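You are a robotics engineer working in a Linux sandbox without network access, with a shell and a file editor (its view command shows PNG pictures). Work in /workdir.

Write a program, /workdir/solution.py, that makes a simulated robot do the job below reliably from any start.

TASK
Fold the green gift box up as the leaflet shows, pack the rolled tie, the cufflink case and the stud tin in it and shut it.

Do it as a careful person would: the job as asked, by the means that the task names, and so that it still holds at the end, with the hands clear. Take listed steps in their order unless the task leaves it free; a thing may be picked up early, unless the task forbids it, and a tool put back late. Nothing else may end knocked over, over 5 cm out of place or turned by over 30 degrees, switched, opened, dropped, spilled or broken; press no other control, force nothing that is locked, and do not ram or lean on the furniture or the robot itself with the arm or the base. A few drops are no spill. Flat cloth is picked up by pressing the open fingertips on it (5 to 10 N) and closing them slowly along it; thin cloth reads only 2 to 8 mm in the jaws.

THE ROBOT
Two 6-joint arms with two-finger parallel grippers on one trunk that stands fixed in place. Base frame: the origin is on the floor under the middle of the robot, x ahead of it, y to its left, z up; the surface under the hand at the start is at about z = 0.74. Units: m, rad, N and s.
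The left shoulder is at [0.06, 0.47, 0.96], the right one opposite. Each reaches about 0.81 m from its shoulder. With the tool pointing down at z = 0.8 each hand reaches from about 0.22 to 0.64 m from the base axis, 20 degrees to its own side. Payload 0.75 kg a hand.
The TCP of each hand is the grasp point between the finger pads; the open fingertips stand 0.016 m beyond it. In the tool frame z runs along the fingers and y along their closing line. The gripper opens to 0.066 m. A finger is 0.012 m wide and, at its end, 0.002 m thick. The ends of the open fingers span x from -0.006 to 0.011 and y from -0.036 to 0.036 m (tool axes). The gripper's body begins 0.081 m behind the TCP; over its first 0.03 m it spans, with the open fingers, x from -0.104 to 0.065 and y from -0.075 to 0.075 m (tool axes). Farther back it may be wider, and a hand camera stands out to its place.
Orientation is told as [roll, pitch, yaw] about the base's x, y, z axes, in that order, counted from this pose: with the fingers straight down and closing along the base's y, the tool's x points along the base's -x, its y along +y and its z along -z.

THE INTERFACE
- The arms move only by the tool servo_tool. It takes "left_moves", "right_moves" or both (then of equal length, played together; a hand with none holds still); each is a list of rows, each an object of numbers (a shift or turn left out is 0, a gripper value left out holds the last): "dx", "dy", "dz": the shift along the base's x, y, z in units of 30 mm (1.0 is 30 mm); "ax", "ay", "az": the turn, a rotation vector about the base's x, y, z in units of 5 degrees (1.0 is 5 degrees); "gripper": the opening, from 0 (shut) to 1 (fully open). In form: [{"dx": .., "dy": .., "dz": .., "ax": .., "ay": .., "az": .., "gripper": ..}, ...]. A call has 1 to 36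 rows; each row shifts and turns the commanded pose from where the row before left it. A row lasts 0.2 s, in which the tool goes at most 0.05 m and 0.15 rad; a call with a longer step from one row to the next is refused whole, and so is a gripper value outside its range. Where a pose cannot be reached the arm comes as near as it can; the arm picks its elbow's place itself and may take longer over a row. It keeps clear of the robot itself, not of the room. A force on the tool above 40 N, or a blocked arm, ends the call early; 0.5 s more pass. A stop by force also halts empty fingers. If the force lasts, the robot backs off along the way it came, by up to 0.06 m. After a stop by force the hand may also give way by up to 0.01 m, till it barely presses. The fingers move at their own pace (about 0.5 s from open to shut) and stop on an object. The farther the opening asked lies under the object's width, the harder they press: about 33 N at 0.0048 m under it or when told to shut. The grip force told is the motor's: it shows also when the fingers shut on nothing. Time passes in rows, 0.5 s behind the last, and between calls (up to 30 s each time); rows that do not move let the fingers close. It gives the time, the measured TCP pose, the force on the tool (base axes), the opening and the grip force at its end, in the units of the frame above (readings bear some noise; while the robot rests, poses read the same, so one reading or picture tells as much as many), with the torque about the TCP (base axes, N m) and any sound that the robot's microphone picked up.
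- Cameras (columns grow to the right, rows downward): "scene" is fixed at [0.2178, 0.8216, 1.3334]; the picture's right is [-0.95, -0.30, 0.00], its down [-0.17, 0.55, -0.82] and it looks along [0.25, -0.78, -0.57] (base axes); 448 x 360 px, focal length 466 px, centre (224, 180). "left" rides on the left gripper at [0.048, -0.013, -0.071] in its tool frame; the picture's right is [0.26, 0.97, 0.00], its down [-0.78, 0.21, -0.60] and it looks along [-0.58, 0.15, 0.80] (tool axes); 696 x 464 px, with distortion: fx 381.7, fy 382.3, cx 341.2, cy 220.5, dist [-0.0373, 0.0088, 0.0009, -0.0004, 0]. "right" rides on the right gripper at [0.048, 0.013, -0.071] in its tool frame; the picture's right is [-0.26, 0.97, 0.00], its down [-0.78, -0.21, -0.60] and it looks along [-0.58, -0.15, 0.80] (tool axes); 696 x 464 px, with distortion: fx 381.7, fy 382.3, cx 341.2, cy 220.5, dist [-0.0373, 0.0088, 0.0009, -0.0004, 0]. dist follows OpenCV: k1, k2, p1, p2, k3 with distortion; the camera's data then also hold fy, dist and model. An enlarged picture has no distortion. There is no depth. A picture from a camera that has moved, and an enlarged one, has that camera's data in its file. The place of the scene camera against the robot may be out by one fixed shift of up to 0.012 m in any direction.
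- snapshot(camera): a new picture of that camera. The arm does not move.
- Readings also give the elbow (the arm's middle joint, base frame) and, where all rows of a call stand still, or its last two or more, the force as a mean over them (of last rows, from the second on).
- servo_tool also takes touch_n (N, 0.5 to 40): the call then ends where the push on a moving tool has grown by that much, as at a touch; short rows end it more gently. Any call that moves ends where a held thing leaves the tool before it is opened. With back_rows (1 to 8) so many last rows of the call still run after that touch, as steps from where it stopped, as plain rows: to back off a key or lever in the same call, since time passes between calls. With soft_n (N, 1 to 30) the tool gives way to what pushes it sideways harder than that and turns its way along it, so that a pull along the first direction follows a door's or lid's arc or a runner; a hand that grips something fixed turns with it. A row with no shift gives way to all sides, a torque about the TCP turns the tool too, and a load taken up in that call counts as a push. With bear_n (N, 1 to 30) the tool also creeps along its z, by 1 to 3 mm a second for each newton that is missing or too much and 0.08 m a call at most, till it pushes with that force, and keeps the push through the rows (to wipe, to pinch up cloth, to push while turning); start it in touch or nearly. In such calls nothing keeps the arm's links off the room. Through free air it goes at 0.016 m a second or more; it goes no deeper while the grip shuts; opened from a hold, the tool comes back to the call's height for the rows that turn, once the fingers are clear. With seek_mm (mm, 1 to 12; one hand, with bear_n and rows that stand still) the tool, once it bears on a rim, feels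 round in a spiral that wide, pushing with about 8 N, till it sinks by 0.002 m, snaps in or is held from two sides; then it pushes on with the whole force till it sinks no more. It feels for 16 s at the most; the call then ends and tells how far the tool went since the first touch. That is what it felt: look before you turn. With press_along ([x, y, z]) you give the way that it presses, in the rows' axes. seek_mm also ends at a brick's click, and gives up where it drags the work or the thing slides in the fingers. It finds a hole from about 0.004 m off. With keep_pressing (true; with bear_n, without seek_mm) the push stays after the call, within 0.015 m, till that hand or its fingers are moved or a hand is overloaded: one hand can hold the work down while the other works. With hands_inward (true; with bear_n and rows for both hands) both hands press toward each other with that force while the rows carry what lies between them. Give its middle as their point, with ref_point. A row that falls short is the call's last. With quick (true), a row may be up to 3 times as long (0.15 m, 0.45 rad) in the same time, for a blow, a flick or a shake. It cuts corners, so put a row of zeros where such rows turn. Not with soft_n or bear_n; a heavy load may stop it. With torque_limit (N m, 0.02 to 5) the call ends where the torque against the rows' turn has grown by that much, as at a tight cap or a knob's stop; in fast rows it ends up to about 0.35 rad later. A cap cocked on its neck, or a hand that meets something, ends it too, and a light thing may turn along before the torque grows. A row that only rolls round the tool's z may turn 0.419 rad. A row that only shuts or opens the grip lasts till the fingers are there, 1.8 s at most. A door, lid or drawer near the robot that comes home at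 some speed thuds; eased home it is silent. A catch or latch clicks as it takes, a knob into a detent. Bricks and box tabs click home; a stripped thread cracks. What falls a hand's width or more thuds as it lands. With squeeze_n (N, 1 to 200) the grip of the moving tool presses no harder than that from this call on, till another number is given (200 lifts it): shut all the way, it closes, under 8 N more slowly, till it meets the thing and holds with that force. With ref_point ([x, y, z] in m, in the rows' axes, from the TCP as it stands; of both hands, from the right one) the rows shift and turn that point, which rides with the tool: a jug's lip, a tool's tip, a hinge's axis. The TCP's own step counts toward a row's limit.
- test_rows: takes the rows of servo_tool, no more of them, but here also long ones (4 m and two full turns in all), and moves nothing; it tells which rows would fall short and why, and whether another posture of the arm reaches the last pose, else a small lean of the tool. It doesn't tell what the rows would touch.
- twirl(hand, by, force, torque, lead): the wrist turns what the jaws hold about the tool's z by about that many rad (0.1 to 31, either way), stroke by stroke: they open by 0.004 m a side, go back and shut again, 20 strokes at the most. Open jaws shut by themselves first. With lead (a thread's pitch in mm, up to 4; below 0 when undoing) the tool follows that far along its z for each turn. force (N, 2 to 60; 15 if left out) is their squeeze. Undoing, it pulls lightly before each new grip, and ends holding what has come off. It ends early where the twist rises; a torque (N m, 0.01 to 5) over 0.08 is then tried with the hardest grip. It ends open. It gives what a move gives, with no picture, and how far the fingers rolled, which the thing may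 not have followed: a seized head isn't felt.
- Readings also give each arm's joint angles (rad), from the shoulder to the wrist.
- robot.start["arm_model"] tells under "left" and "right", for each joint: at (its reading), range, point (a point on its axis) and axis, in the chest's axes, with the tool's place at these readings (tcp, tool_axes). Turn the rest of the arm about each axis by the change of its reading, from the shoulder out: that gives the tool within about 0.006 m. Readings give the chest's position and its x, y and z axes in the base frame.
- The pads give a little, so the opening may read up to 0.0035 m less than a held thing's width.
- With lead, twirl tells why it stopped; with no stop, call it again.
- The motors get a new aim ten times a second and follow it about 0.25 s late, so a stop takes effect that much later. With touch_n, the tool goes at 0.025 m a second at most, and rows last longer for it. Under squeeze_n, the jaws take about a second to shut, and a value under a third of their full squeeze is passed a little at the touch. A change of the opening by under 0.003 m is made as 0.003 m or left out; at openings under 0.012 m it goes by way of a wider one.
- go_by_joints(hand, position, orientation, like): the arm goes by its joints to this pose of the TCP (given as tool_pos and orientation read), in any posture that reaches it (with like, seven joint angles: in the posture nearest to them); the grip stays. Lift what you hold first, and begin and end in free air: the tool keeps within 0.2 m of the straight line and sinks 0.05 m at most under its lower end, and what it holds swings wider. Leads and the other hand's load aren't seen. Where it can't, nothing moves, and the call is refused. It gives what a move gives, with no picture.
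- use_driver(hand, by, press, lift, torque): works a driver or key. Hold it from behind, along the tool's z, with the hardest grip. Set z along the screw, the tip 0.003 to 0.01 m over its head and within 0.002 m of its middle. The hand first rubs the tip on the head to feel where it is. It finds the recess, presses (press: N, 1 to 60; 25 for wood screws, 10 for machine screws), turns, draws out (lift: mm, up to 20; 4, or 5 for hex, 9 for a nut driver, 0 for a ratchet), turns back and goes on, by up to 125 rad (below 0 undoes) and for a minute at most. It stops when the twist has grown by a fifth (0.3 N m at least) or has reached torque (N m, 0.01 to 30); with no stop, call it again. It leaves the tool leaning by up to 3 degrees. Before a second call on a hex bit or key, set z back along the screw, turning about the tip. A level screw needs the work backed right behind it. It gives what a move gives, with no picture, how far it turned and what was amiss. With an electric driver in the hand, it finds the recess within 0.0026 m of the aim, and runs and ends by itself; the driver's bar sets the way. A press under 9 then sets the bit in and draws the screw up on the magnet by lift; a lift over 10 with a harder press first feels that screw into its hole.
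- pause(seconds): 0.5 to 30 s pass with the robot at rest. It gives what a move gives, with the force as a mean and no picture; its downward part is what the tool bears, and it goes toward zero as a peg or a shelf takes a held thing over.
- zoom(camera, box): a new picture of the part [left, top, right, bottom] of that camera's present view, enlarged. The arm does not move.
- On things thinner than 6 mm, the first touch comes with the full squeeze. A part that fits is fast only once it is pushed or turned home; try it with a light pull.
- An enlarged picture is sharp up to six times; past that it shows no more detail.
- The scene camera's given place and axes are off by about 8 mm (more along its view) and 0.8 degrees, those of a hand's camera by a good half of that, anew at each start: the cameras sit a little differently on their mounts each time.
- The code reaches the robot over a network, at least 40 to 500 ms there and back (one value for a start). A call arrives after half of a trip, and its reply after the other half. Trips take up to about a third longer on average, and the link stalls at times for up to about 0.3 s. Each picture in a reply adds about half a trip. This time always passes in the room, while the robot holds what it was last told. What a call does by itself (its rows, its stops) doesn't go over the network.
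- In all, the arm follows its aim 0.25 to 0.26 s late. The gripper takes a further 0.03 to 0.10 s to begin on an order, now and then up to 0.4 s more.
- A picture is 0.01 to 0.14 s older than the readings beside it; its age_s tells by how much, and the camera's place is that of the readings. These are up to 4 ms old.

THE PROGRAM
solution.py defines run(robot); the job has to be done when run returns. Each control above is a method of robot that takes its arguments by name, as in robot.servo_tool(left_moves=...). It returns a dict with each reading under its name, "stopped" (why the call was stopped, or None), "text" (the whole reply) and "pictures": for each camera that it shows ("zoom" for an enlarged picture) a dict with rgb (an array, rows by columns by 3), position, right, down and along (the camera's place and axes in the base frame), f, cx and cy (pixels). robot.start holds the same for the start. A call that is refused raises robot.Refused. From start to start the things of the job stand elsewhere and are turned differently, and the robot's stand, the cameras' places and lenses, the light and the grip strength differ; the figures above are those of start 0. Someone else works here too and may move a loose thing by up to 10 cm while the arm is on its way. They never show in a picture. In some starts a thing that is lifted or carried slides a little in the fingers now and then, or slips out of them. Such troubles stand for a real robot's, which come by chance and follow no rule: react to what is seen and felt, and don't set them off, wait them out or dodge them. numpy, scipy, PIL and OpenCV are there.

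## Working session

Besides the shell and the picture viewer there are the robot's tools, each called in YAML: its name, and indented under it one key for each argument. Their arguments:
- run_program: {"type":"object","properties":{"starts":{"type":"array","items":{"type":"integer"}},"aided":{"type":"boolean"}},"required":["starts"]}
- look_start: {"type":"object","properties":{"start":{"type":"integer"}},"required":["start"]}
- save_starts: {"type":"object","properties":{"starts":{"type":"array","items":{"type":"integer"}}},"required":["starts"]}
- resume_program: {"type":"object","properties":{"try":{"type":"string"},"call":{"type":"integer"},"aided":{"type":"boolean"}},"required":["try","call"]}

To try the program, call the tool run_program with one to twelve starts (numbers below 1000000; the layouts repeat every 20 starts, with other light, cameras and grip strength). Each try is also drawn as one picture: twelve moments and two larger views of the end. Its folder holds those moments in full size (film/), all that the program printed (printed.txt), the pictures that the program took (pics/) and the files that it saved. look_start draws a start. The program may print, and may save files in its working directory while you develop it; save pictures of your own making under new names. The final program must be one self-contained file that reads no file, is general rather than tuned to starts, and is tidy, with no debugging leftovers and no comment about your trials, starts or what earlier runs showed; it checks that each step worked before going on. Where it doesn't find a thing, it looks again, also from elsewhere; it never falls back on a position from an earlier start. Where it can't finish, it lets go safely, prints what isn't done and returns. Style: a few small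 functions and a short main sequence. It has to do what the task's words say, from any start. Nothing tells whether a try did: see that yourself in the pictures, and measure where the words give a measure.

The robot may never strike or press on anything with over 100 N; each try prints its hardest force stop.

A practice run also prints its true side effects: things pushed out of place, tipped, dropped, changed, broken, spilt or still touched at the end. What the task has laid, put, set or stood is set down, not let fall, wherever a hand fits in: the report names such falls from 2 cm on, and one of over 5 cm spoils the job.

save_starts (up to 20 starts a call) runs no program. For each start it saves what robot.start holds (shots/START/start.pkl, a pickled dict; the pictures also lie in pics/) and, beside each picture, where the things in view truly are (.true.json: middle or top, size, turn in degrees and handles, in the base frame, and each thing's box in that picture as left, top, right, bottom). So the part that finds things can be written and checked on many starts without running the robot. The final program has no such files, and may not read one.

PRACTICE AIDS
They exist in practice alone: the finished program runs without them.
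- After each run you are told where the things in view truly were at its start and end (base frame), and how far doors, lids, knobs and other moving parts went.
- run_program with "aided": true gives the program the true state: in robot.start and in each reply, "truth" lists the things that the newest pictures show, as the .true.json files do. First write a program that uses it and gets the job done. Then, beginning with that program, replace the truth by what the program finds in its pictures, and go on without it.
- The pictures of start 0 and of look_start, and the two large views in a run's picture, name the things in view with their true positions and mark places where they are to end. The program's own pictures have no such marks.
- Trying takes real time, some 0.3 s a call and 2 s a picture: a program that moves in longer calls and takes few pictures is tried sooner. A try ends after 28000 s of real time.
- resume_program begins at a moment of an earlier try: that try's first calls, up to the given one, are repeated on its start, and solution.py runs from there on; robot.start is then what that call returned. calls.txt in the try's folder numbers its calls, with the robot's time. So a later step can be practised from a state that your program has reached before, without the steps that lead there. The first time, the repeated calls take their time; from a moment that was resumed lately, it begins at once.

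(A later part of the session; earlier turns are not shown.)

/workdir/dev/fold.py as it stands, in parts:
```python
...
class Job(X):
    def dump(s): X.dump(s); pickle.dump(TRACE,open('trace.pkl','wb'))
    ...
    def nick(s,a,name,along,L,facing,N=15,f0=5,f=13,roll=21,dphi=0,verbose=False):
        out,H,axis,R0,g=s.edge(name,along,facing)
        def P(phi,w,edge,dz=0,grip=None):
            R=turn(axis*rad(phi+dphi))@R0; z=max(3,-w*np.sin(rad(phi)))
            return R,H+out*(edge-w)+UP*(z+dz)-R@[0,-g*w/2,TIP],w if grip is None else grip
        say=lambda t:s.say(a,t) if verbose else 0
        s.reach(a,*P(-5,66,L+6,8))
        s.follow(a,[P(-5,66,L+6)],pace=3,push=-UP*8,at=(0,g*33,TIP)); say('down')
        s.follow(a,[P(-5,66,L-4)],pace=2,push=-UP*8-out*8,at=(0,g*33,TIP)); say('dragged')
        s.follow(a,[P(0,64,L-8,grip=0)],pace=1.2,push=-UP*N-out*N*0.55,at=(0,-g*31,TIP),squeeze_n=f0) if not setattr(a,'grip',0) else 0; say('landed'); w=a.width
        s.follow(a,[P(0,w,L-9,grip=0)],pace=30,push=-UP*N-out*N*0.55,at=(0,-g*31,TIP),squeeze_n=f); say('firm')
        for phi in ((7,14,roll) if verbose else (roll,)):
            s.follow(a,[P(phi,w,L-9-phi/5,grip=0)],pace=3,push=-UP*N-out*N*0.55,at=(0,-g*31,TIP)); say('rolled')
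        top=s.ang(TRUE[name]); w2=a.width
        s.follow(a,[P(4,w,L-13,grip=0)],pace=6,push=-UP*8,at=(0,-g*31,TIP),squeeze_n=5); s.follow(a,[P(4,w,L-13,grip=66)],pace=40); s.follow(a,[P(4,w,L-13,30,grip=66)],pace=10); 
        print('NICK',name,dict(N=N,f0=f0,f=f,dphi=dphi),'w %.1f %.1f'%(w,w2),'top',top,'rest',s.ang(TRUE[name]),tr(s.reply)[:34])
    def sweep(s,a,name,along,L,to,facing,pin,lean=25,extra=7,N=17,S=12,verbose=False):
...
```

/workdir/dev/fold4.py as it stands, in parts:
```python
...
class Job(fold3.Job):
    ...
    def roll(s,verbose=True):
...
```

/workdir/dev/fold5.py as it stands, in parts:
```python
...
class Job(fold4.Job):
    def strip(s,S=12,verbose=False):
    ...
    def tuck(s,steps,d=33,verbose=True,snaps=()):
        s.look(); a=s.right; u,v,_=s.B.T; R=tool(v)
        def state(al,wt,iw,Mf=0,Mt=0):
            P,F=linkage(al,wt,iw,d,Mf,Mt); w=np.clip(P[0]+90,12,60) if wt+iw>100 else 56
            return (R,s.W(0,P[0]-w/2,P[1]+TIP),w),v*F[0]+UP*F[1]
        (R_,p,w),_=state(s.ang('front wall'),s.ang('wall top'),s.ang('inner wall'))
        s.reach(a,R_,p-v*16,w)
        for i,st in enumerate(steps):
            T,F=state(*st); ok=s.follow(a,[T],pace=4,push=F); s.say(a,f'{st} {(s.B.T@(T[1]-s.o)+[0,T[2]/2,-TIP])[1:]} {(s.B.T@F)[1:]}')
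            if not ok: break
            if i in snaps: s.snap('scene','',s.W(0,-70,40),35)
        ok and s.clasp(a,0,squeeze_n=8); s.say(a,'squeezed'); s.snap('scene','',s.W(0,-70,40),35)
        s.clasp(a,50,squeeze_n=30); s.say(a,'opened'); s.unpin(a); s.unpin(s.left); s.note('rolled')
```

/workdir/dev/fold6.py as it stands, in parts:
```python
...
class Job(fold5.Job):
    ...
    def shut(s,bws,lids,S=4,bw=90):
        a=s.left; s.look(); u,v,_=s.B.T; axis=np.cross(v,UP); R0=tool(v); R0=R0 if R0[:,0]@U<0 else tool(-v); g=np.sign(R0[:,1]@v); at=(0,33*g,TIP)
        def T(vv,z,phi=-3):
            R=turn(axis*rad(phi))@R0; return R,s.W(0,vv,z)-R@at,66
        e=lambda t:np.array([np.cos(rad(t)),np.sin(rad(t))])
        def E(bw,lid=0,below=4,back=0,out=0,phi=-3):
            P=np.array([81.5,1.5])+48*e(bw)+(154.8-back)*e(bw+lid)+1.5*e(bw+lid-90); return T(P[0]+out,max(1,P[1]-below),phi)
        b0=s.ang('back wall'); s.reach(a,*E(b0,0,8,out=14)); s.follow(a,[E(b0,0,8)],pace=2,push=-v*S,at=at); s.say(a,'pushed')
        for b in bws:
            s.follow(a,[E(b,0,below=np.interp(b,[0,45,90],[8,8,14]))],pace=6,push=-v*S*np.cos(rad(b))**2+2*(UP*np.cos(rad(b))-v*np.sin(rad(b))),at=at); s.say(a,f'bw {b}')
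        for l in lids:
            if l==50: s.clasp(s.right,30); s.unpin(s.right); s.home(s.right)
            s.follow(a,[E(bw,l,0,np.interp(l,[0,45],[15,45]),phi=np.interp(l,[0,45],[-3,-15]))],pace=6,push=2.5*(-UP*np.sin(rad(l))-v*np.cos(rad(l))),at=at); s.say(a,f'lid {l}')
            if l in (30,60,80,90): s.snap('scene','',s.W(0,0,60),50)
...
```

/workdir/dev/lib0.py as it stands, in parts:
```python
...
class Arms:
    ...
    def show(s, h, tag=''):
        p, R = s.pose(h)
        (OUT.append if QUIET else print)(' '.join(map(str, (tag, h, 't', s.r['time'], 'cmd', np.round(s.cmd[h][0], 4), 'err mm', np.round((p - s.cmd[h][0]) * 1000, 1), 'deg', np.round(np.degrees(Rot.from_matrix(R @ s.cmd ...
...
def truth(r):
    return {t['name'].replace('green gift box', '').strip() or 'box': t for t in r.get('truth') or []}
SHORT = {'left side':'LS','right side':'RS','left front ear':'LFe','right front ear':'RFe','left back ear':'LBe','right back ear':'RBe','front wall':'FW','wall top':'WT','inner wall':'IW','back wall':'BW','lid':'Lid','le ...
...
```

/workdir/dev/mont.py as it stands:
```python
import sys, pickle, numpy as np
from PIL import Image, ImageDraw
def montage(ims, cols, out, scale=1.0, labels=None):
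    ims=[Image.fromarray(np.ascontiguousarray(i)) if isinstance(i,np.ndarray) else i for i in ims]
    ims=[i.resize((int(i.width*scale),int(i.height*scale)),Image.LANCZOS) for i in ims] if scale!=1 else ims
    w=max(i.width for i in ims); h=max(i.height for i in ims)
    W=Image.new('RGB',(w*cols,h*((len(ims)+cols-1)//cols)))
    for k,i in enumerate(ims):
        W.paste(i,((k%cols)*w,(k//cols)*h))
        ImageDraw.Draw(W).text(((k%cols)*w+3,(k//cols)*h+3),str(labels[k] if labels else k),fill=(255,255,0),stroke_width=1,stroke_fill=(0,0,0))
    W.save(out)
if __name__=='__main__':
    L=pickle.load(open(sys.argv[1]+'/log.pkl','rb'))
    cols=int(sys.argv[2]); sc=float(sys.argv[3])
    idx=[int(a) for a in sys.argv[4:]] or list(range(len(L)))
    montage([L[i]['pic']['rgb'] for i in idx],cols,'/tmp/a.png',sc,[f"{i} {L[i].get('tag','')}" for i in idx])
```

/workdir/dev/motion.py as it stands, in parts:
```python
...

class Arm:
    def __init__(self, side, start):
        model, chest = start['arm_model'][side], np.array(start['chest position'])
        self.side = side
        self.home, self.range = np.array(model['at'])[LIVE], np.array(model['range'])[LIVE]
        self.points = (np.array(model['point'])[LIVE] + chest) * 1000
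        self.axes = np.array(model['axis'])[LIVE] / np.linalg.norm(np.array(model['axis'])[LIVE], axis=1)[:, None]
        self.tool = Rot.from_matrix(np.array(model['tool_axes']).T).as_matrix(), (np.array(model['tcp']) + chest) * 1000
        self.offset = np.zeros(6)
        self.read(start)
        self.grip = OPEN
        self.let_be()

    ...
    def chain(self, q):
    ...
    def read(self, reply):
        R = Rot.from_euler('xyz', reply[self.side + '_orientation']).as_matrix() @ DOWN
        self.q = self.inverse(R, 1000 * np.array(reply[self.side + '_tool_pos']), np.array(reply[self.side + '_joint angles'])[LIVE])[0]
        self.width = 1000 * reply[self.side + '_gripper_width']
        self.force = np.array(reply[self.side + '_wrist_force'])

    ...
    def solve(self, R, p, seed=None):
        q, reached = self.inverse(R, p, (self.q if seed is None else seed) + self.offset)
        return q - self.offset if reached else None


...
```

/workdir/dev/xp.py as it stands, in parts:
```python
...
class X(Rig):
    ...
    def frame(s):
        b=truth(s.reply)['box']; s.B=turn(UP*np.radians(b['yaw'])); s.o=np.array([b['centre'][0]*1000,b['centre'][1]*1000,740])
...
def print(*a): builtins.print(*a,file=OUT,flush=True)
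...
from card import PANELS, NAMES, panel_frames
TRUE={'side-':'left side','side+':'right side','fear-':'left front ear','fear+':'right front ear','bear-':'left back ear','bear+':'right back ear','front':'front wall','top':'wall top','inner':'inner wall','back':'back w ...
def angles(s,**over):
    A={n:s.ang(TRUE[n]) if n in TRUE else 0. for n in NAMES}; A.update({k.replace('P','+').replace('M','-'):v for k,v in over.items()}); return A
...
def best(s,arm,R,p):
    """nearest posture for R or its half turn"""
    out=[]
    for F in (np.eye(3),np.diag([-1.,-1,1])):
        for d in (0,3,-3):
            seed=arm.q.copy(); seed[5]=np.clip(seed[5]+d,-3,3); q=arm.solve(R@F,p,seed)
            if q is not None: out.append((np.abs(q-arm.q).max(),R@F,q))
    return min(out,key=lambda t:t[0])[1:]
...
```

View /tmp/b.png

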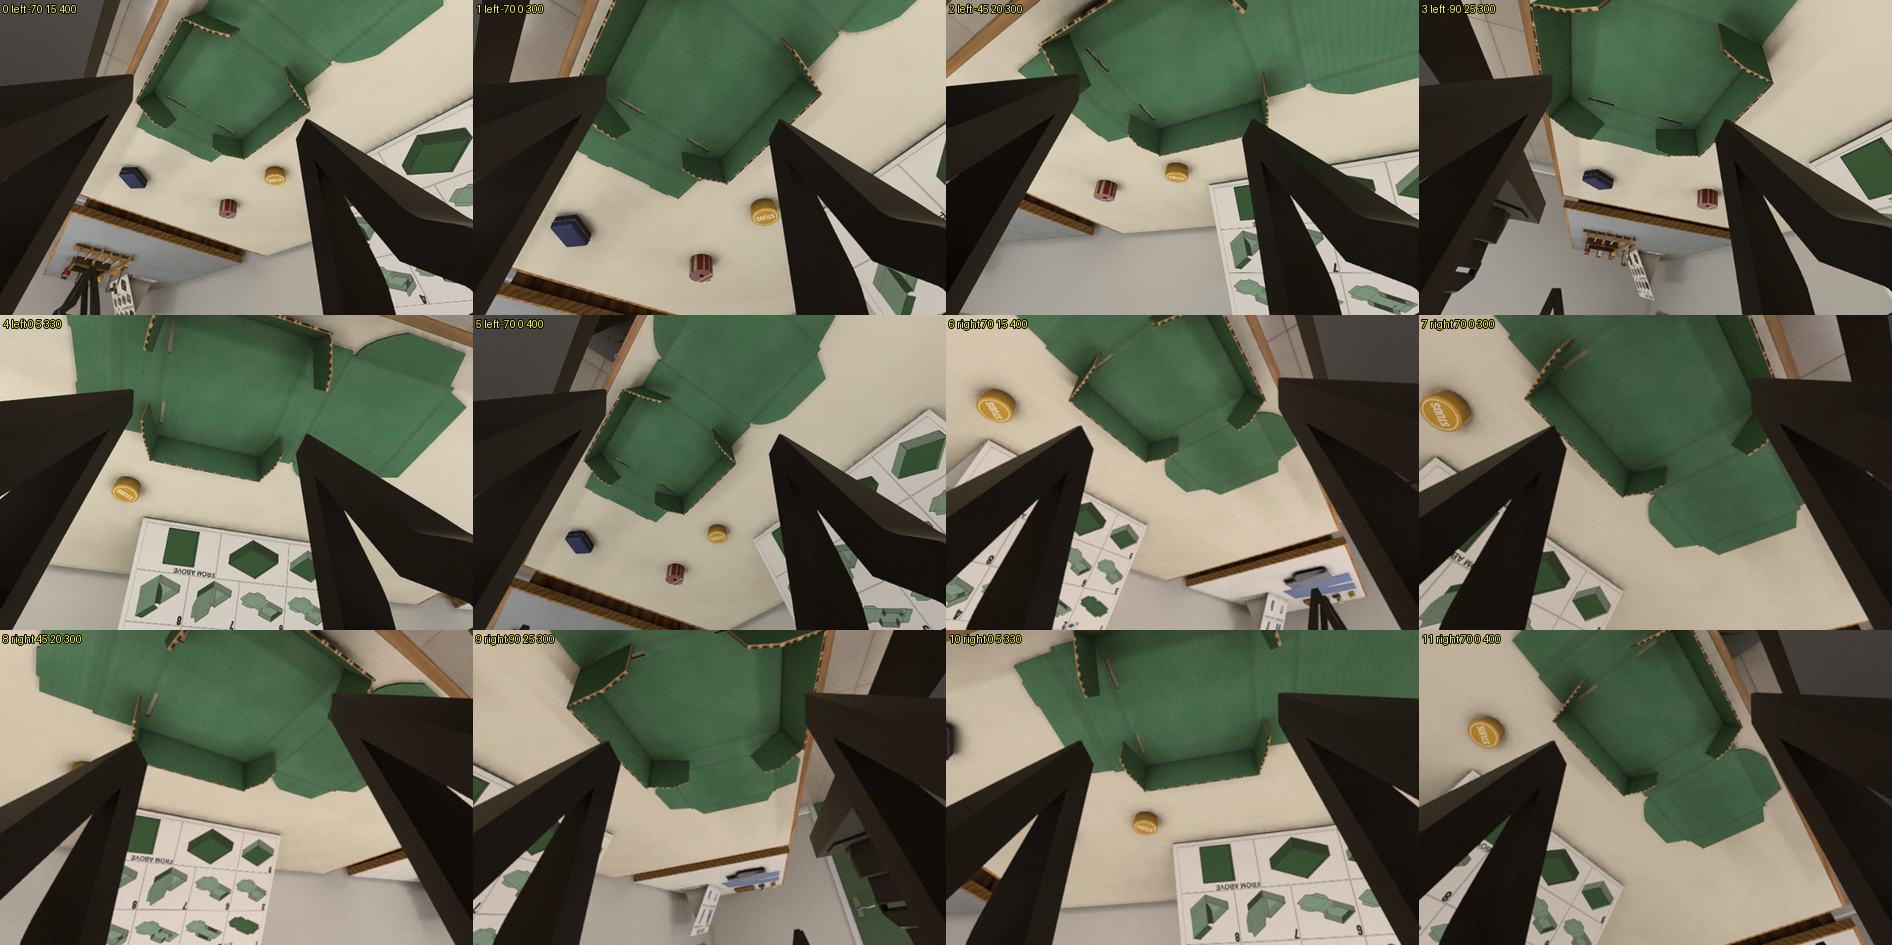

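View /tmp/a.png

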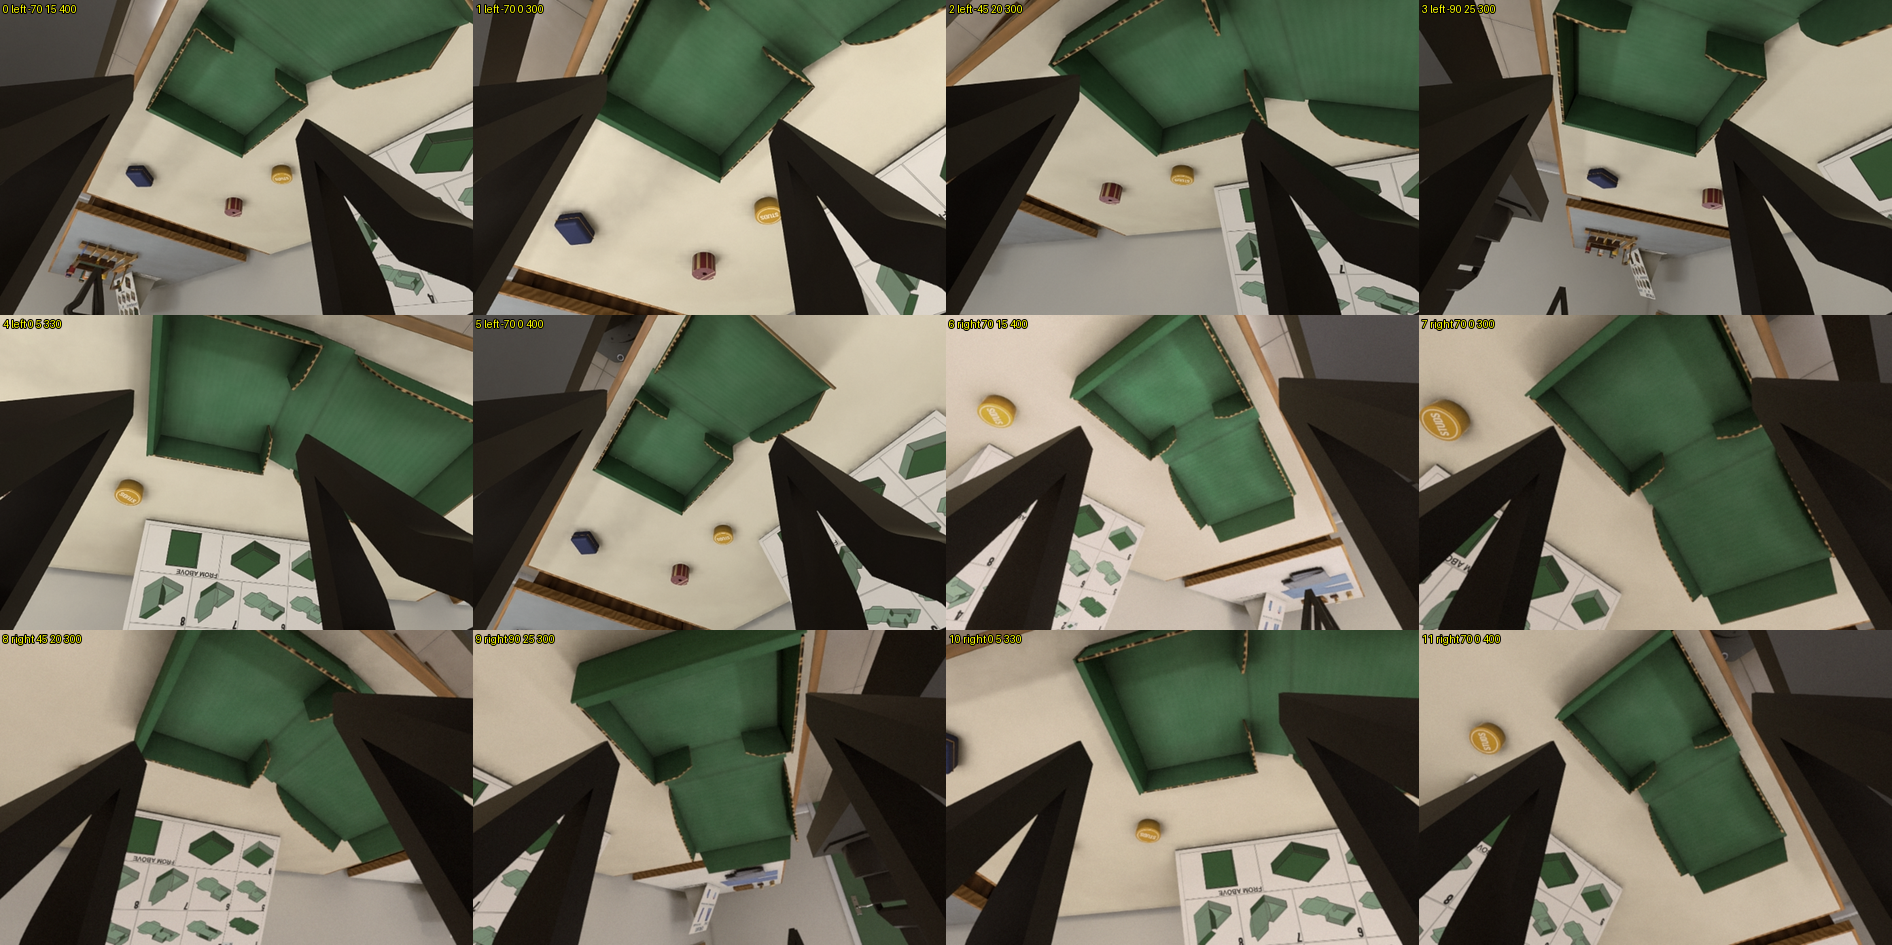

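```bash
mkdir -p /workdir/dev/src; cd /workdir/dev/src; cat > a_head.py <<'EOF'
"""Folds the gift box as its leaflet shows, packs the three things and shuts the lid.

Lengths are in mm, angles in degrees unless they are joint angles. The box's own frame has its origin under the
middle of the floor panel, u along the front wall and v toward the lid; '+' and '-' name the sides by their u.
"""
import cv2
import numpy as np
from scipy.spatial.transform import Rotation

X, Y, UP = np.eye(3)
TABLE = 740.0
THICK = 3.0
OPEN = 66.0
TIP = 16.0


class Trouble(Exception):
    pass


def unit(vector):
    return np.asarray(vector, float) / np.linalg.norm(vector)


def turn(vector):
    x, y, z = vector
    angle = (x * x + y * y + z * z) ** 0.5 + 1e-12
    K = np.array([[0, -z, y], [z, 0, -x], [-y, x, 0]]) / angle
    return np.eye(3) + np.sin(angle) * K + (1 - np.cos(angle)) * K @ K


def turn_of(R):
    return Rotation.from_matrix(R).as_rotvec()


def about(axis, angle):
    return turn(axis * np.radians(angle))


def sin(angle):
    return np.sin(np.radians(angle))


def cos(angle):
    return np.cos(np.radians(angle))
EOF
cat > c_card.py <<'EOF'
# ---------------------------------------------------------------- the card

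def mirrored(half):
    return half + [(-u, v) for u, v in half[::-1]]


def blank_panels():
    """name: (parent, a point of the crease, the way from the crease to the free edge, convex outline)"""
    panels = {
        'floor': (None, (0, -81.5), (0, 1), mirrored([(91.5, -81.5), (91.5, 81.5)])),
        'front': ('floor', (0, -81.5), (0, -1), mirrored([(91.5, -129.7), (91.5, -81.5)])),
        'top': ('front', (0, -129.7), (0, -1), mirrored([(88.5, -136.5), (88.5, -129.7)])),
        'inner': ('top', (0, -136.5), (0, -1), mirrored([(85.6, -183.2), (88.5, -136.5)])),
        'back': ('floor', (0, 81.5), (0, 1), mirrored([(91.5, 81.5), (91.5, 129.5)])),
        'lid': ('back', (0, 129.5), (0, 1), mirrored([(87.5, 129.5), (87.5, 282.8)])),
        'flap': ('lid', (0, 282.8), (0, 1), mirrored([(82, 282.8), (70.3, 322.2)]))}
    for s, n in ((-1, '-'), (1, '+')):
        for name, parent, point, way, outline in (
                ('side', 'floor', (91.5, 0), (1, 0), [(91.5, -80), (139.5, -80), (139.5, 78.3), (91.5, 78.3)]),
                ('front ear', 'side' + n, (0, -78.3), (0, -1),
                 [(94.7, -78.3), (94.7, -138.8), (127.4, -138.8), (137.5, -119), (137.5, -78.3)]),
                ('back ear', 'side' + n, (0, 78.3), (0, 1),
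                 [(94.7, 78.3), (94.7, 133), (127.5, 133), (137.5, 113), (137.5, 78.3)]),
                ('wing', 'lid', (86.9, 0), (1, 0),
                 [(86.9, 135), (98.6, 139.1), (110, 150), (119.3, 164.4), (126.8, 179.5), (126.8, 260.6), (86.9, 276)]),
                ('tab', 'inner', (0, -183.2), (0, -1), [(32, -183.2), (34, -186.1), (65, -186.1), (67, -183.2)])):
            panels[name + n] = (parent, (s * point[0], point[1]), (s * way[0], way[1]), [(s * u, v) for u, v in outline])
    return panels


PANELS = blank_panels()
NAMES = list(PANELS)


def panel_frames(angles):
    """The turns and shifts that take each panel from its flat place to where the crease angles put it."""
    frames = {None: (np.eye(3), np.zeros(3))}
    for (name, (parent, point, way, _)), angle in zip(PANELS.items(), angles):
        R, hinge = about(np.array([way[1], -way[0], 0]), angle), np.array([*point, THICK / 2])
        frames[name] = frames[parent][0] @ R, frames[parent][0] @ (hinge - R @ hinge) + frames[parent][1]
    return [np.array([frames[name][k] for name in NAMES]) for k in (0, 1)]


def placed(frames, panel, points):
    return np.einsum('nij,nj->ni', frames[0][panel], points) + frames[1][panel]


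def slab(name):
    """A panel as the planes that bound it, and which of them are printed green rather than cut."""
    corners = np.array(PANELS[name][3], float)
    ends = np.roll(corners, -1, 0)
    normals = (ends - corners) @ np.array([[0, -1], [1, 0]])
    normals *= (np.sign(((corners - corners.mean(0)) * normals).sum(1)) / np.linalg.norm(normals, axis=1))[:, None]
    creased = [(np.abs((corners - point) @ way) < 2) & (np.abs((ends - point) @ way) < 2)
               for other, (parent, point, way, _) in PANELS.items() if name in (other, parent) and 'tab' not in other]
    return (np.vstack([np.c_[normals, 0 * normals[:, 0]], UP, -UP]), np.r_[(normals * corners).sum(1), THICK, 0],
            np.r_[np.any(creased + [np.zeros(len(corners), bool)], 0), True, True])


def rim_samples(spacing=5.0):
    """Points along both rims and the middle of every panel's edges: (panel, point, way along the edge)."""
    rows = []
    for i, name in enumerate(NAMES):
        corners = np.array(PANELS[name][3], float)
        for a, b in zip(corners, np.roll(corners, -1, 0)):
            n = int(np.linalg.norm(b - a) / spacing)
            rows += [[i, *(a + (b - a) * (k + 0.5) / n), z, *unit(b - a), 0] for k in range(n) for z in (0, THICK / 2, THICK)]
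    rows = np.array(rows)
    return rows[:, 0].astype(int), rows[:, 1:4], rows[:, 4:]


def face_samples(spacing=20):
    """Points spread over the panels: (panel, point)."""
    grid = np.array([(u, v, THICK / 2) for u in range(-130, 131, spacing) for v in range(-175, 320, spacing)])
    panel, spot = np.nonzero([(grid @ normals.T < offsets).all(1) for normals, offsets, _ in SLABS])
    return panel, grid[spot]


SLABS = [slab(name) for name in NAMES]
RIM_PANEL, RIM_POINT, RIM_ALONG = rim_samples()
FACE_PANEL, FACE_POINT = face_samples()


def cast(frames, origin, rays):
    """How far each ray goes till it meets the card, and whether the card is green there."""
    depth, green = np.full(len(rays), np.inf), np.zeros(len(rays), bool)
    for R, t, (normals, offsets, printed) in zip(*frames, SLABS):
        rate = normals @ R.T @ rays.T + 1e-12
        at = (offsets + 0.1 - normals @ R.T @ (origin - t))[:, None] / rate
        entering = np.where(rate < 0, at, -np.inf)
        near = entering.max(0)
        hit = np.flatnonzero((near < np.where(rate > 0, at, np.inf).min(0)) & (near > 0) & (near < depth))
        depth[hit], green[hit] = near[hit], printed[entering[:, hit].argmax(0)]
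    return depth, green
EOF
cat > d_sight.py <<'EOF'
# ---------------------------------------------------------------- seeing the box

class Photo:
    """An undistorted, white-balanced picture, with the joint angles that it was taken at."""

    def __init__(self, picture, arm=None):
        self.arm, self.q = arm, arm and arm.q
        self.K = np.array([[picture['f'], 0, picture['cx'] - 0.5],
                           [0, picture.get('fy', picture['f']), picture['cy'] - 0.5], [0, 0, 1]])
        rgb = cv2.undistort(np.asarray(picture['rgb']), self.K, np.array(picture.get('dist', np.zeros(5)), float))
        rgb = cv2.GaussianBlur(rgb.astype(np.float32), (0, 0), 0.8)
        low = rgb.min(2)
        pale = (low > 0.7 * np.percentile(low, 98)) & (low > 0.6 * rgb.max(2))
        self.rgb = rgb / np.median(rgb[pale] if pale.sum() > 500 else rgb.reshape(-1, 3), 0)
        self.red, self.green = self.rgb[..., 0], self.rgb[..., 1] - self.rgb[..., 0]
        self.card = np.where(self.green > 0.2 * self.red + 0.025, 1, np.where(self.red > 0.4, -1, 0)).astype(np.float32)
        axes = np.array([picture['right'], picture['down'], picture['along']]).T
        self.given = Rotation.from_matrix(axes).as_matrix(), 1000 * np.array(picture['position'])

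    def pixels(self, camera, points):
        seen = (points - camera[1]) @ camera[0]
        return (seen / np.maximum(seen[..., 2:], 1.0) @ self.K.T)[..., :2]

    def rays(self, camera, pixels):
        return np.c_[pixels, np.ones(len(pixels))] @ np.linalg.inv(self.K).T @ camera[0].T

    @staticmethod
    def sample(image, pixels):
        return cv2.remap(image, np.clip(pixels, -9, 9999).astype(np.float32), None, cv2.INTER_LINEAR)


def expected_edges(photo, camera, frames, ids):
    """Those of the rim samples where green should end (a step), or where a cut edge should show as a tan line
    on green (a ridge): their ids, pixels, normals away from the green, and whether they are ridges."""
    points = placed(frames, RIM_PANEL[ids], RIM_POINT[ids])
    px, depth = photo.pixels(camera, points), (points - camera[1]) @ camera[0][:, 2]
    keep = (depth > 30) & (px > 5).all(1) & (px < np.array(photo.red.shape[::-1]) - 6).all(1)
    keep[keep] = cast(frames, camera[1], photo.rays(camera, px[keep]))[0] > depth[keep] - 1
    ids, px, depth = ids[keep], px[keep], depth[keep]
    along = photo.pixels(camera, placed(frames, RIM_PANEL[ids], RIM_POINT[ids] + RIM_ALONG[ids])) - px
    normal = along[:, ::-1] * [1, -1] / (np.linalg.norm(along, axis=1)[:, None] + 1e-9)
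    across = np.multiply.outer([-4.5, -0.4, 0.4, 4.5], normal * (photo.K[0, 0] / depth)[:, None])
    a, b, c, d = cast(frames, camera[1], photo.rays(camera, (px + across).reshape(-1, 2)))[1].reshape(4, -1)
    middle = RIM_POINT[ids, 2] == THICK / 2
    side = np.where(middle, a & d & ~b & ~c, (a & b & ~c & ~d).astype(int) - (d & c & ~b & ~a))
    keep = side != 0
    return ids[keep], px[keep], (normal * side[:, None])[keep], middle[keep]


def edge_strength(photo, px, normal, ridge, reach):
    """How clearly each expected edge shows, pixel by pixel from -reach to reach along its normal, and whether
    something dark hides the place."""
    line = px[:, None] + normal[:, None] * np.arange(-reach - 4.0, reach + 5)[:, None]
    green, red = photo.sample(photo.green, line), photo.sample(photo.red, line)
    k = np.arange(4, 2 * reach + 5)
    step = (green[:, k - 1] + green[:, k - 2] - green[:, k + 1] - green[:, k + 2]) / 2
    step *= (green[:, k - 3] > 0.2 * red[:, k - 3] + 0.025) & (green[:, k + 3] < 0.06) & (red[:, k + 3] > 0.3)
    tint = green / (red + 0.15)
    line = 0.6 * ((tint[:, k - 3] + tint[:, k + 3]) / 2 - tint[:, k]) * (np.minimum(tint[:, k - 4], tint[:, k + 4]) > 0.15)
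    hidden = ((red < 0.3) & (tint < 0.15))[:, [reach, reach + 8]].any(1)
    return np.where(ridge[:, None], line, step), hidden


def find_edges(photo, camera, frames, reach):
    """The expected edges that show within reach: (ids, where they show, normals), and the share that shows."""
    ids, px, normal, ridge = expected_edges(photo, camera, frames, np.arange(len(RIM_PANEL)))
    if not len(ids):
        return ids, px, normal, 0
    strength, hidden = edge_strength(photo, px, normal, ridge, reach + 1)
    before, here, after = strength[:, :-2], strength[:, 1:-1], strength[:, 2:]
    peak = (here >= before) & (here > after) & (here > CLEAR_EDGE)
    shift = np.arange(-reach, reach + 1) + 0.5 * (before - after) / np.minimum(before - 2 * here + after, -1e-9)
    shift = shift[np.arange(len(ids)), np.where(peak, np.abs(shift), np.inf).argmin(1)]
    found = peak.any(1)
    return ids[found], (px + normal * shift[:, None])[found], normal[found], found.sum() / (np.sum(found | ~hidden) + 10)


CLEAR_EDGE = 0.06
POSE, ANGLES = slice(24, 27), slice(27, None)
ARM_DOUBT = [0.03] * 6 + [0.007] * 3 + [4.0] * 3
WOBBLE = np.array([0.001] * 3 + [0.3] * 3)


class Sight:
    """What the pictures tell: for each arm the errors of its joints and of its camera's mount, then the
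    place of the box (x, y, yaw) and the angles of its creases."""

    def __init__(self, arms):
        self.arms = arms
        self.state = np.zeros(27 + len(NAMES))
        self.doubt = np.diag(np.square(ARM_DOUBT * 2))

    def __getitem__(self, name):
        return self.state[ANGLES][NAMES.index(name)]

    def expect(self, name, angle):
        self.state[ANGLES][NAMES.index(name)] = angle

    @property
    def axes(self):
        return about(UP, self.state[POSE][2])

    def at(self, u, v, z):
        return np.array([*self.state[POSE][:2], TABLE]) + self.axes @ [u, v, z]

    def camera(self, photo, state=None, wobble=np.zeros(6)):
        """Where a picture's camera truly was."""
        if photo.arm is None:
            return photo.given
        errors = (self.state if state is None else state)[12 * self.arms.index(photo.arm):][:12]
        (R0, p0), (R1, p1) = photo.arm.chain(photo.q)[:2], photo.arm.chain(photo.q + errors[:6])[:2]
        R, p = R1 @ R0.T @ photo.given[0], p1 + R1 @ R0.T @ (photo.given[1] - p0)
        return R @ turn(errors[6:9] + wobble[:3]), p + R @ (errors[9:] + wobble[3:])

    def view(self, photo, state, wobble=np.zeros(6)):
        """The camera and the panels in the box's frame."""
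        (R, p), (x, y, yaw) = self.camera(photo, state, wobble), state[POSE]
        back = about(UP, -yaw)
        return (back @ R, back @ (p - [x, y, TABLE])), panel_frames(state[ANGLES])

    def locate(self, photos, spans):
        """Tries places of the box round the present one, for the one that lies best on the green."""
        points = placed(panel_frames(self.state[ANGLES]), FACE_PANEL, FACE_POINT)
        grid = [here + np.arange(-span, span + 1, step) for here, span, step in zip(self.state[POSE], spans, (10, 10, 4))]
        places = np.array([(x, y, TABLE) for x in grid[0] for y in grid[1]])
        scores = np.zeros((len(grid[2]), len(places)))
        for photo in photos:
            camera, card = self.camera(photo), cv2.GaussianBlur(photo.card, (0, 0), 3)
            for score, yaw in zip(scores, grid[2]):
                score += photo.sample(card, photo.pixels(camera, places[:, None] + points @ about(UP, yaw).T)).sum(1)
        i, j = np.unravel_index(scores.argmax(), scores.shape)
        self.state[POSE] = *places[j, :2], grid[2][i]

    def search(self, photos, name, angles):
        """Tries angles of a crease, for the one at which its panel's edges show best."""
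        ids, scores = np.flatnonzero(RIM_PANEL == NAMES.index(name)), np.zeros(len(angles))
        for i, angle in enumerate(angles):
            self.expect(name, angle)
            for photo in photos:
                _, px, normal, ridge = expected_edges(photo, *self.view(photo, self.state), ids)
                if len(px):
                    strength, hidden = edge_strength(photo, px, normal, ridge, 2)
                    scores[i] += np.sum(np.clip(strength.max(1) / CLEAR_EDGE - 1, -0.5, 1) * ~hidden)
        self.expect(name, angles[scores.argmax()])

    def misses(self, photo, state, wobble, edges):
        ids, px, normal, _ = edges
        camera, frames = self.view(photo, state, wobble)
        return ((photo.pixels(camera, placed(frames, RIM_PANEL[ids], RIM_POINT[ids])) - px) * normal).sum(1)

    def fit(self, photos, reaches, calibrate=False):
        """Moves the state till the card's edges lie on those in the pictures; gives the share of them that show."""
        n, bent = len(self.state), [abs(self[name]) > 1.5 for name in NAMES]
        loose = [0 if calibrate or name == 'floor' or 'tab' in name else 8 if b else 1 for name, b in zip(NAMES, bent)]
        scale = np.r_[np.array(ARM_DOUBT * 2) * calibrate, 100, 100, 30, loose, np.tile(WOBBLE, len(photos))]
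        start, moved = np.r_[self.state, np.zeros(6 * len(photos))], np.zeros(len(scale))
        prior = np.eye(len(scale))
        prior[:24, :24] = np.linalg.inv(self.doubt / np.outer(ARM_DOUBT * 2, ARM_DOUBT * 2))
        for reach in reaches:
            prior[n:, n:] = np.eye(len(scale) - n) / max(1, reach / 3) ** 2
            H, slope, shares = prior.copy(), prior @ moved, []
            for i, photo in enumerate(photos):
                now, own = start + moved * scale, slice(n + 6 * i, n + 6 * i + 6)
                edges = find_edges(photo, *self.view(photo, now[:n], now[own]), reach)
                shares.append(edges[3])
                miss, J = self.misses(photo, now[:n], now[own], edges), np.zeros((len(edges[0]), len(scale)))
                for k in np.r_[12 * self.arms.index(photo.arm) + np.arange(12), 24:n, own]:
                    if scale[k]:
                        nudged = now + 1e-3 * scale * (np.arange(len(scale)) == k)
                        J[:, k] = (self.misses(photo, nudged[:n], nudged[own], edges) - miss) / 1e-3
                weight = 0.25 / (max(reach / 4, 0.6) ** 2 + miss ** 2)
                H, slope = H + J.T @ (J * weight[:, None]), slope + J.T @ (weight * miss)
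            moved -= np.linalg.solve(H, slope)
        self.state = (start + moved * scale)[:n]
        if calibrate:
            self.doubt = np.linalg.inv(H)[:24, :24] * np.outer(scale[:24], scale[:24])
            for i, arm in enumerate(self.arms):
                arm.offset = self.state[12 * i:][:6]
        return shares
EOF
python3 - <<'EOF'
s=open('/workdir/dev/motion.py').read()
i=s.index('class Arm:')
body=s[i:].replace('Rot.','Rotation.')
head='''# ---------------------------------------------------------------- the arms

LIVE = [0, 1, 3, 4, 5, 6]
TRAIL = np.radians([0.2, 1.0, 0.5, 0.3, 0.28, 0.28])
STIFFNESS = np.array([158.0, 200.0, 320.0, 63.0, 110.0, 30.0])
DOWN = np.diag([-1.0, 1.0, -1.0])


'''
open('/workdir/dev/src/b_arms.py','w').write(head+body)
EOF
cat > /workdir/dev/build.py <<'EOF'
import glob
def build():
    open('/workdir/dev/final.py','w').write('\n\n'.join(open(f).read() for f in sorted(glob.glob('/workdir/dev/src/*.py'))))
build()
EOF
cd /workdir; cat > dev/t1.py <<'EOF'
import sys,pickle,time; sys.path.insert(0,'dev'); import build
from final import *
np.set_printoptions(precision=2,suppress=True,linewidth=170)
P=np.load('dev/true_poses.npy')[18]
for run,st in (('011_start18',18),('011_start38',38)):
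    L=pickle.load(open(f'runs/{run}/log.pkl','rb')); S=pickle.load(open('shots/18/start.pkl','rb')); S['arm_model']=L[0]['model']
    arms=[Arm(s,S) for s in ('left','right')]; ph=[]
    for l in L:
        if l['cam']=='scene': continue
        a=arms[l['cam']=='right']; a.read(l['r']); ph.append(Photo(l['pic'],a))
    for sub in (ph[::4],ph[1::4],ph[::2]):
        s=Sight(arms); s.state[POSE]=P[0]*1000+20,P[1]*1000-20,np.degrees(P[2])+4; t=time.time()
        sh=s.fit(sub,(50,40,25,15,8,4,3,3),True)
        print(run,len(sub),'%.1fs'%(time.time()-t),np.array(sh).min(),s.state[POSE],'true',P[0]*1000,P[1]*1000,np.degrees(P[2]))
        for i in (0,1): e=s.state[12*i:][:12]; print('   ',np.degrees(e[:6]),np.degrees(e[6:9]),e[9:],'sd',np.degrees(np.sqrt(np.diag(s.doubt))[12*i:][:6]))
    pickle.dump((s.state,s.doubt),open(f'/tmp/cal{st}.pkl','wb'))
EOF
python3 dev/t1.py
```

```text
011_start18 14 2.2s 0.8290598290598291 [387.33   6.35 -13.36] true 386.8883609927106 5.997272042692911 -13.337082810825228
    [-0.09 -0.06 -0.03  0.34 -0.27  1.43] [-0.28 -0.09 -0.21] [ 5.33 -0.21 -1.72] sd [0.08 0.14 0.19 0.05 0.12 0.4 ]
    [ 1.15  0.42 -0.33 -2.9  -0.31 -1.74] [-0.04 -0.31 -0.35] [ 0.28  1.51 10.58] sd [0.08 0.12 0.17 0.05 0.09 0.41]
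011_start18 14 2.2s 0.8166666666666667 [387.24   6.03 -13.31] true 386.8883609927106 5.997272042692911 -13.337082810825228
    [-0.13 -0.14  0.03  0.4  -0.31  1.42] [-0.19 -0.05 -0.18] [ 4.86  0.17 -1.26] sd [0.08 0.14 0.19 0.04 0.11 0.41]
    [ 1.15  0.31 -0.17 -2.92 -0.37 -1.84] [-0.06 -0.3  -0.33] [ 0.04  1.31 10.86] sd [0.07 0.13 0.17 0.04 0.09 0.4 ]
011_start18 27 4.4s 0.8290598290598291 [387.59   6.43 -13.24] true 386.8883609927106 5.997272042692911 -13.337082810825228
    [-0.14 -0.1   0.02  0.36 -0.31  1.5 ] [-0.24 -0.09 -0.21] [ 5.17  0.09 -1.49] sd [0.06 0.09 0.11 0.03 0.05 0.4 ]
    [ 1.16  0.31 -0.24 -2.94 -0.35 -1.82] [-0.04 -0.35 -0.4 ] [ 0.38  1.21 11.17] sd [0.05 0.08 0.11 0.03 0.06 0.4 ]
011_start38 14 2.2s 0.8290598290598291 [387.17   6.77 -13.35] true 386.8883609927106 5.997272042692911 -13.337082810825228
    [-0.09 -0.   -0.06  0.28 -0.29  1.34] [ 0.11 -0.14 -0.22] [ 1.96 -2.85  5.11] sd [0.08 0.14 0.19 0.05 0.12 0.4 ]
    [ 1.21  0.36 -0.32 -2.92 -0.35 -1.2 ] [0.75 0.13 0.04] [-2.58 -3.5   7.46] sd [0.07 0.11 0.17 0.04 0.09 0.4 ]
011_start38 14 2.2s 0.824 [387.15   6.45 -13.26] true 386.8883609927106 5.997272042692911 -13.337082810825228
    [-0.09 -0.06 -0.04  0.33 -0.27  1.4 ] [ 0.18 -0.1  -0.19] [ 1.7  -2.67  5.5 ] sd [0.08 0.14 0.19 0.04 0.1  0.41]
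    [ 1.21  0.27 -0.19 -2.92 -0.38 -1.28] [0.73 0.12 0.03] [-2.49 -3.62  7.62] sd [0.07 0.12 0.16 0.04 0.08 0.4 ]
011_start38 27 4.2s 0.8208955223880597 [387.58   6.76 -13.26] true 386.8883609927106 5.997272042692911 -13.337082810825228
    [-0.13 -0.   -0.07  0.31 -0.3   1.37] [ 0.15 -0.15 -0.23] [ 2.14 -2.67  5.24] sd [0.05 0.08 0.11 0.03 0.05 0.4 ]
    [ 1.2   0.3  -0.29 -2.94 -0.36 -1.26] [0.74 0.09 0.01] [-2.45 -3.76  7.9 ] sd [0.05 0.08 0.11 0.03 0.05 0.4 ]
```

```bash
cd /workdir; sed -i 's/ARM_DOUBT = .*/ARM_DOUBT = [0.03] * 6 + [0.007] * 3 + [4.0, 4.0, 8.0]/' dev/src/d_sight.py; cat > dev/tl.py <<'EOF'
"""dev helpers for the estimator"""
import sys,pickle,time; sys.path.insert(0,'/workdir/dev'); import build
from final import *
from mont import montage
np.set_printoptions(precision=1,suppress=True,linewidth=190)
TRUE={'side-':'left side','side+':'right side','front ear-':'left front ear','front ear+':'right front ear','back ear-':'left back ear','back ear+':'right back ear','front':'front wall','top':'wall top','inner':'inner wall','back':'back wall','lid':'lid','wing-':'left lid wing','wing+':'right lid wing','flap':'lid flap'}
def tdict(t): return {x['name'].replace('green gift box','').strip() or 'box':x for x in t or []}
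def overlay(s,ph,reach=3):
    im=np.clip(ph.rgb*210,0,255).astype(np.uint8).copy(); v=s.view(ph,s.state)
    ids,px,n,ridge=expected_edges(ph,*v,np.arange(len(RIM_PANEL))); f=find_edges(ph,*v,reach)
    for i,p,r in zip(ids,px,ridge): cv2.circle(im,(int(round(p[0])),int(round(p[1]))),1,((0,255,255) if r else (255,255,0)) if i in f[0] else (255,0,0),-1)
    return im
EOF
cat > dev/t2.py <<'EOF'
from tl import *
S=pickle.load(open('shots/18/start.pkl','rb')); arms=[Arm(s,S) for s in ('left','right')]; rng=np.random.default_rng(0); ims=[]
for run in ('064_start18','065_start18'):
    L=pickle.load(open(f'runs/{run}/log.pkl','rb')); ph=[]; T={}
    for l in L:
        a=arms[l['cam']=='right']; a.q=l['q'][a.side]; ph.append(Photo(l['pic'],a)); T.update(tdict(l['truth']))
    true=np.array([T[TRUE[n]]['now'] if TRUE.get(n) in T else 0 for n in NAMES]); pose=np.array([T['box']['centre'][0]*1000,T['box']['centre'][1]*1000,T['box']['yaw']])
    print(NAMES); print(pose,true)
    for pair in ((0,6),(1,7),(4,10),(5,11),(5,),(11,)):
        s=Sight(arms); s.state,s.doubt=pickle.load(open('/tmp/cal18.pkl','rb')); s.state[POSE]=pose+[30,-20,5]; s.state[ANGLES]=true+rng.normal(0,6,len(true))*(true>3)
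        sub=[ph[i] for i in pair]; t=time.time(); s.locate(sub,(100,100,20)); t1=time.time(); c=s.state[POSE]-pose
        sh=s.fit(sub,(16,10,6,3,3)); print(pair,'%.1f %.1f'%(t1-t,time.time()-t1),c,np.array(sh)*100,s.state[POSE]-pose,s.state[ANGLES]-true)
        if pair==(5,11): ims+=[overlay(s,p) for p in sub]
    for name in ('side+','side-','front ear+','front ear-','back ear+','back ear-','front','back','wing+','wing-','flap'):
        keep=s.state.copy(); t=time.time(); s.search([ph[5],ph[11]],name,np.arange(-12,130,3.)); print('  ',name,s[name],true[NAMES.index(name)],'%.1f'%(time.time()-t),end=';'); s.state=keep
    print()
montage(ims,2,'/tmp/a.png',1.3)
EOF
python3 dev/t1.py | tail -3; python3 dev/t2.py
```

```text
011_start38 27 4.3s 0.8208955223880597 [387.64   6.78 -13.26] true 386.8883609927106 5.997272042692911 -13.337082810825228
    [-0.13 -0.01 -0.07  0.31 -0.3   1.37] [ 0.15 -0.15 -0.23] [ 2.14 -2.68  5.28] sd [0.05 0.08 0.11 0.03 0.05 0.4 ]
    [ 1.2   0.29 -0.29 -2.94 -0.36 -1.27] [0.75 0.09 0.01] [-2.46 -3.76  7.97] sd [0.05 0.08 0.11 0.03 0.05 0.4 ]
['floor', 'front', 'top', 'inner', 'back', 'lid', 'flap', 'side-', 'front ear-', 'back ear-', 'wing-', 'tab-', 'side+', 'front ear+', 'back ear+', 'wing+', 'tab+']
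[352.  -5.  -1.] [ 0.   0.2  0.5  0.4  0.1 -0.1 -0.1 68.4 78.1 67.6  0.2  0.  81.3 76.8 75.9  0.2  0. ]
(0, 6) 0.2 0.2 [ 0. 10.  1.] [92.9 89.5] [ 1.  -0.3  0.2] [ 0.  -0.1 -0.2 -0.1 -0.1  0.   0.   0.2 -0.8  0.2  0.1  0.   0.7 -0.7  0.4  0.1  0. ]
(1, 7) 0.2 0.2 [ 0. 10.  1.] [90.8 91.8] [ 0.8 -0.3  0.2] [ 0.  -0.2 -0.2 -0.2 -0.   0.   0.2  0.1 -0.1 -0.5 -0.   0.   0.4 -0.1  0.2  0.2  0. ]
(4, 10) 0.2 0.2 [10.  0.  1.] [87.1 79.3] [ 1.  -0.1  0.2] [ 0.  -0.3 -0.4 -0.3 -0.   0.   0.2  0.3 -0.2 -0.1 -0.1  0.   0.8 18.4  0.2  0.   0. ]
(5, 11) 0.2 0.2 [0. 0. 1.] [95.4 93.6] [ 1.2 -0.3  0.2] [ 0.  -0.2 -0.2 -0.1 -0.1  0.   0.   0.3 -0.6  0.1  0.1  0.   0.8 -0.3  0.4 -0.   0. ]
(5,) 0.1 0.1 [10.  0.  1.] [95.4] [ 1.2 -0.6  0.2] [ 0.  -0.1 -0.1 -0.1 -0.1  0.2  0.   0.4 -0.9  0.1 -0.   0.   0.8 -1.   0.5 -0.   0. ]
(11,) 0.1 0.1 [0. 0. 1.] [93.6] [1.3 0.1 0.2] [ 0.  -0.2 -0.2 -0.1  0.  -0.1  0.1  0.1 -0.7  0.2  0.1  0.   0.8 -0.5 -0.2 -0.   0. ]
   side+ 84.0 81.3 0.3;   side- 66.0 68.4 0.3;   front ear+ 78.0 76.8 0.2;   front ear- 78.0 78.1 0.2;   back ear+ 78.0 75.9 0.2;   back ear- 69.0 67.6 0.2;   front 6.0 0.2 0.2;   back 6.0 0.1 0.2;   wing+ -3.0 0.2 0.2;   wing- 15.0 0.2 0.2;   flap 0.0 -0.1 0.2;
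['floor', 'front', 'top', 'inner', 'back', 'lid', 'flap', 'side-', 'front ear-', 'back ear-', 'wing-', 'tab-', 'side+', 'front ear+', 'back ear+', 'wing+', 'tab+']
[343. -11.   0.] [ 0.  89.4 83.7 95.4 30.4 -0.  55.9 90.8 89.6 96.1 94.   0.  91.4  0.  95.6 91.1  0. ]
(0, 6) 0.2 0.2 [10. 10. -3.] [83. 76.] [ 0.3  0.6 -0.1] [ 0.  -0.1  5.5 -7.7 -0.4  0.2 -0.5  0.3 -3.5  0.7 -0.3  0.   0.5  0.   0.7 -0.4  0. ]
(1, 7) 0.1 0.2 [10. 30.  1.] [55.1 76.7] [ 0.2  0.  -0.1] [ 0.   5.5  5.6  0.5 -0.2 -0.  -1.2  0.6  1.6  0.   0.6  0.   0.1 -0.   0.3 -0.6  0. ]
(4, 10) 0.2 0.2 [ 0. 20. -3.] [70.3 44.4] [ 0.3  0.1 -0.1] [  0.   12.  -13.3   7.4   0.    0.3   1.2   0.3   1.9   0.2  -1.4   0.    0.3  -0.    0.3   2.1   0. ]
(5, 11) 0.2 0.2 [10. 10.  1.] [74.5 69.3] [ 0.3  0.1 -0.1] [ 0.   0.7 -8.4  1.9 -0.7  0.3 -0.7  1.9 -1.8  0.4 -0.5  0.   0.6  0.  -0.  -0.2  0. ]
(5,) 0.1 0.1 [10.  0.  1.] [82.1] [ 0.4 -0.7 -0. ] [  0.    0.5   5.5   2.2  -0.6   0.4   0.8   2.  -11.6   0.5  -0.9   0.    0.7   0.   -0.2  -0.3   0. ]
(11,) 0.1 0.1 [10. 30.  1.] [64.6] [0.6 0.9 0. ] [  0.    2.9  -2.6 -11.7  -0.7   0.2  -0.5   1.5   9.9  -6.3   0.    0.    0.6   0.    0.5  -0.4   0. ]
   side+ 90.0 91.4 0.2;   side- 90.0 90.8 0.2;   front ear+ 69.0 0.0 0.2;   front ear- 63.0 89.6 0.2;   back ear+ 99.0 95.6 0.2;   back ear- 99.0 96.1 0.2;   front 96.0 89.4 0.2;   back 33.0 30.4 0.2;   wing+ 93.0 91.1 0.2;   wing- 93.0 94.0 0.2;   flap 60.0 55.9 0.2;
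```

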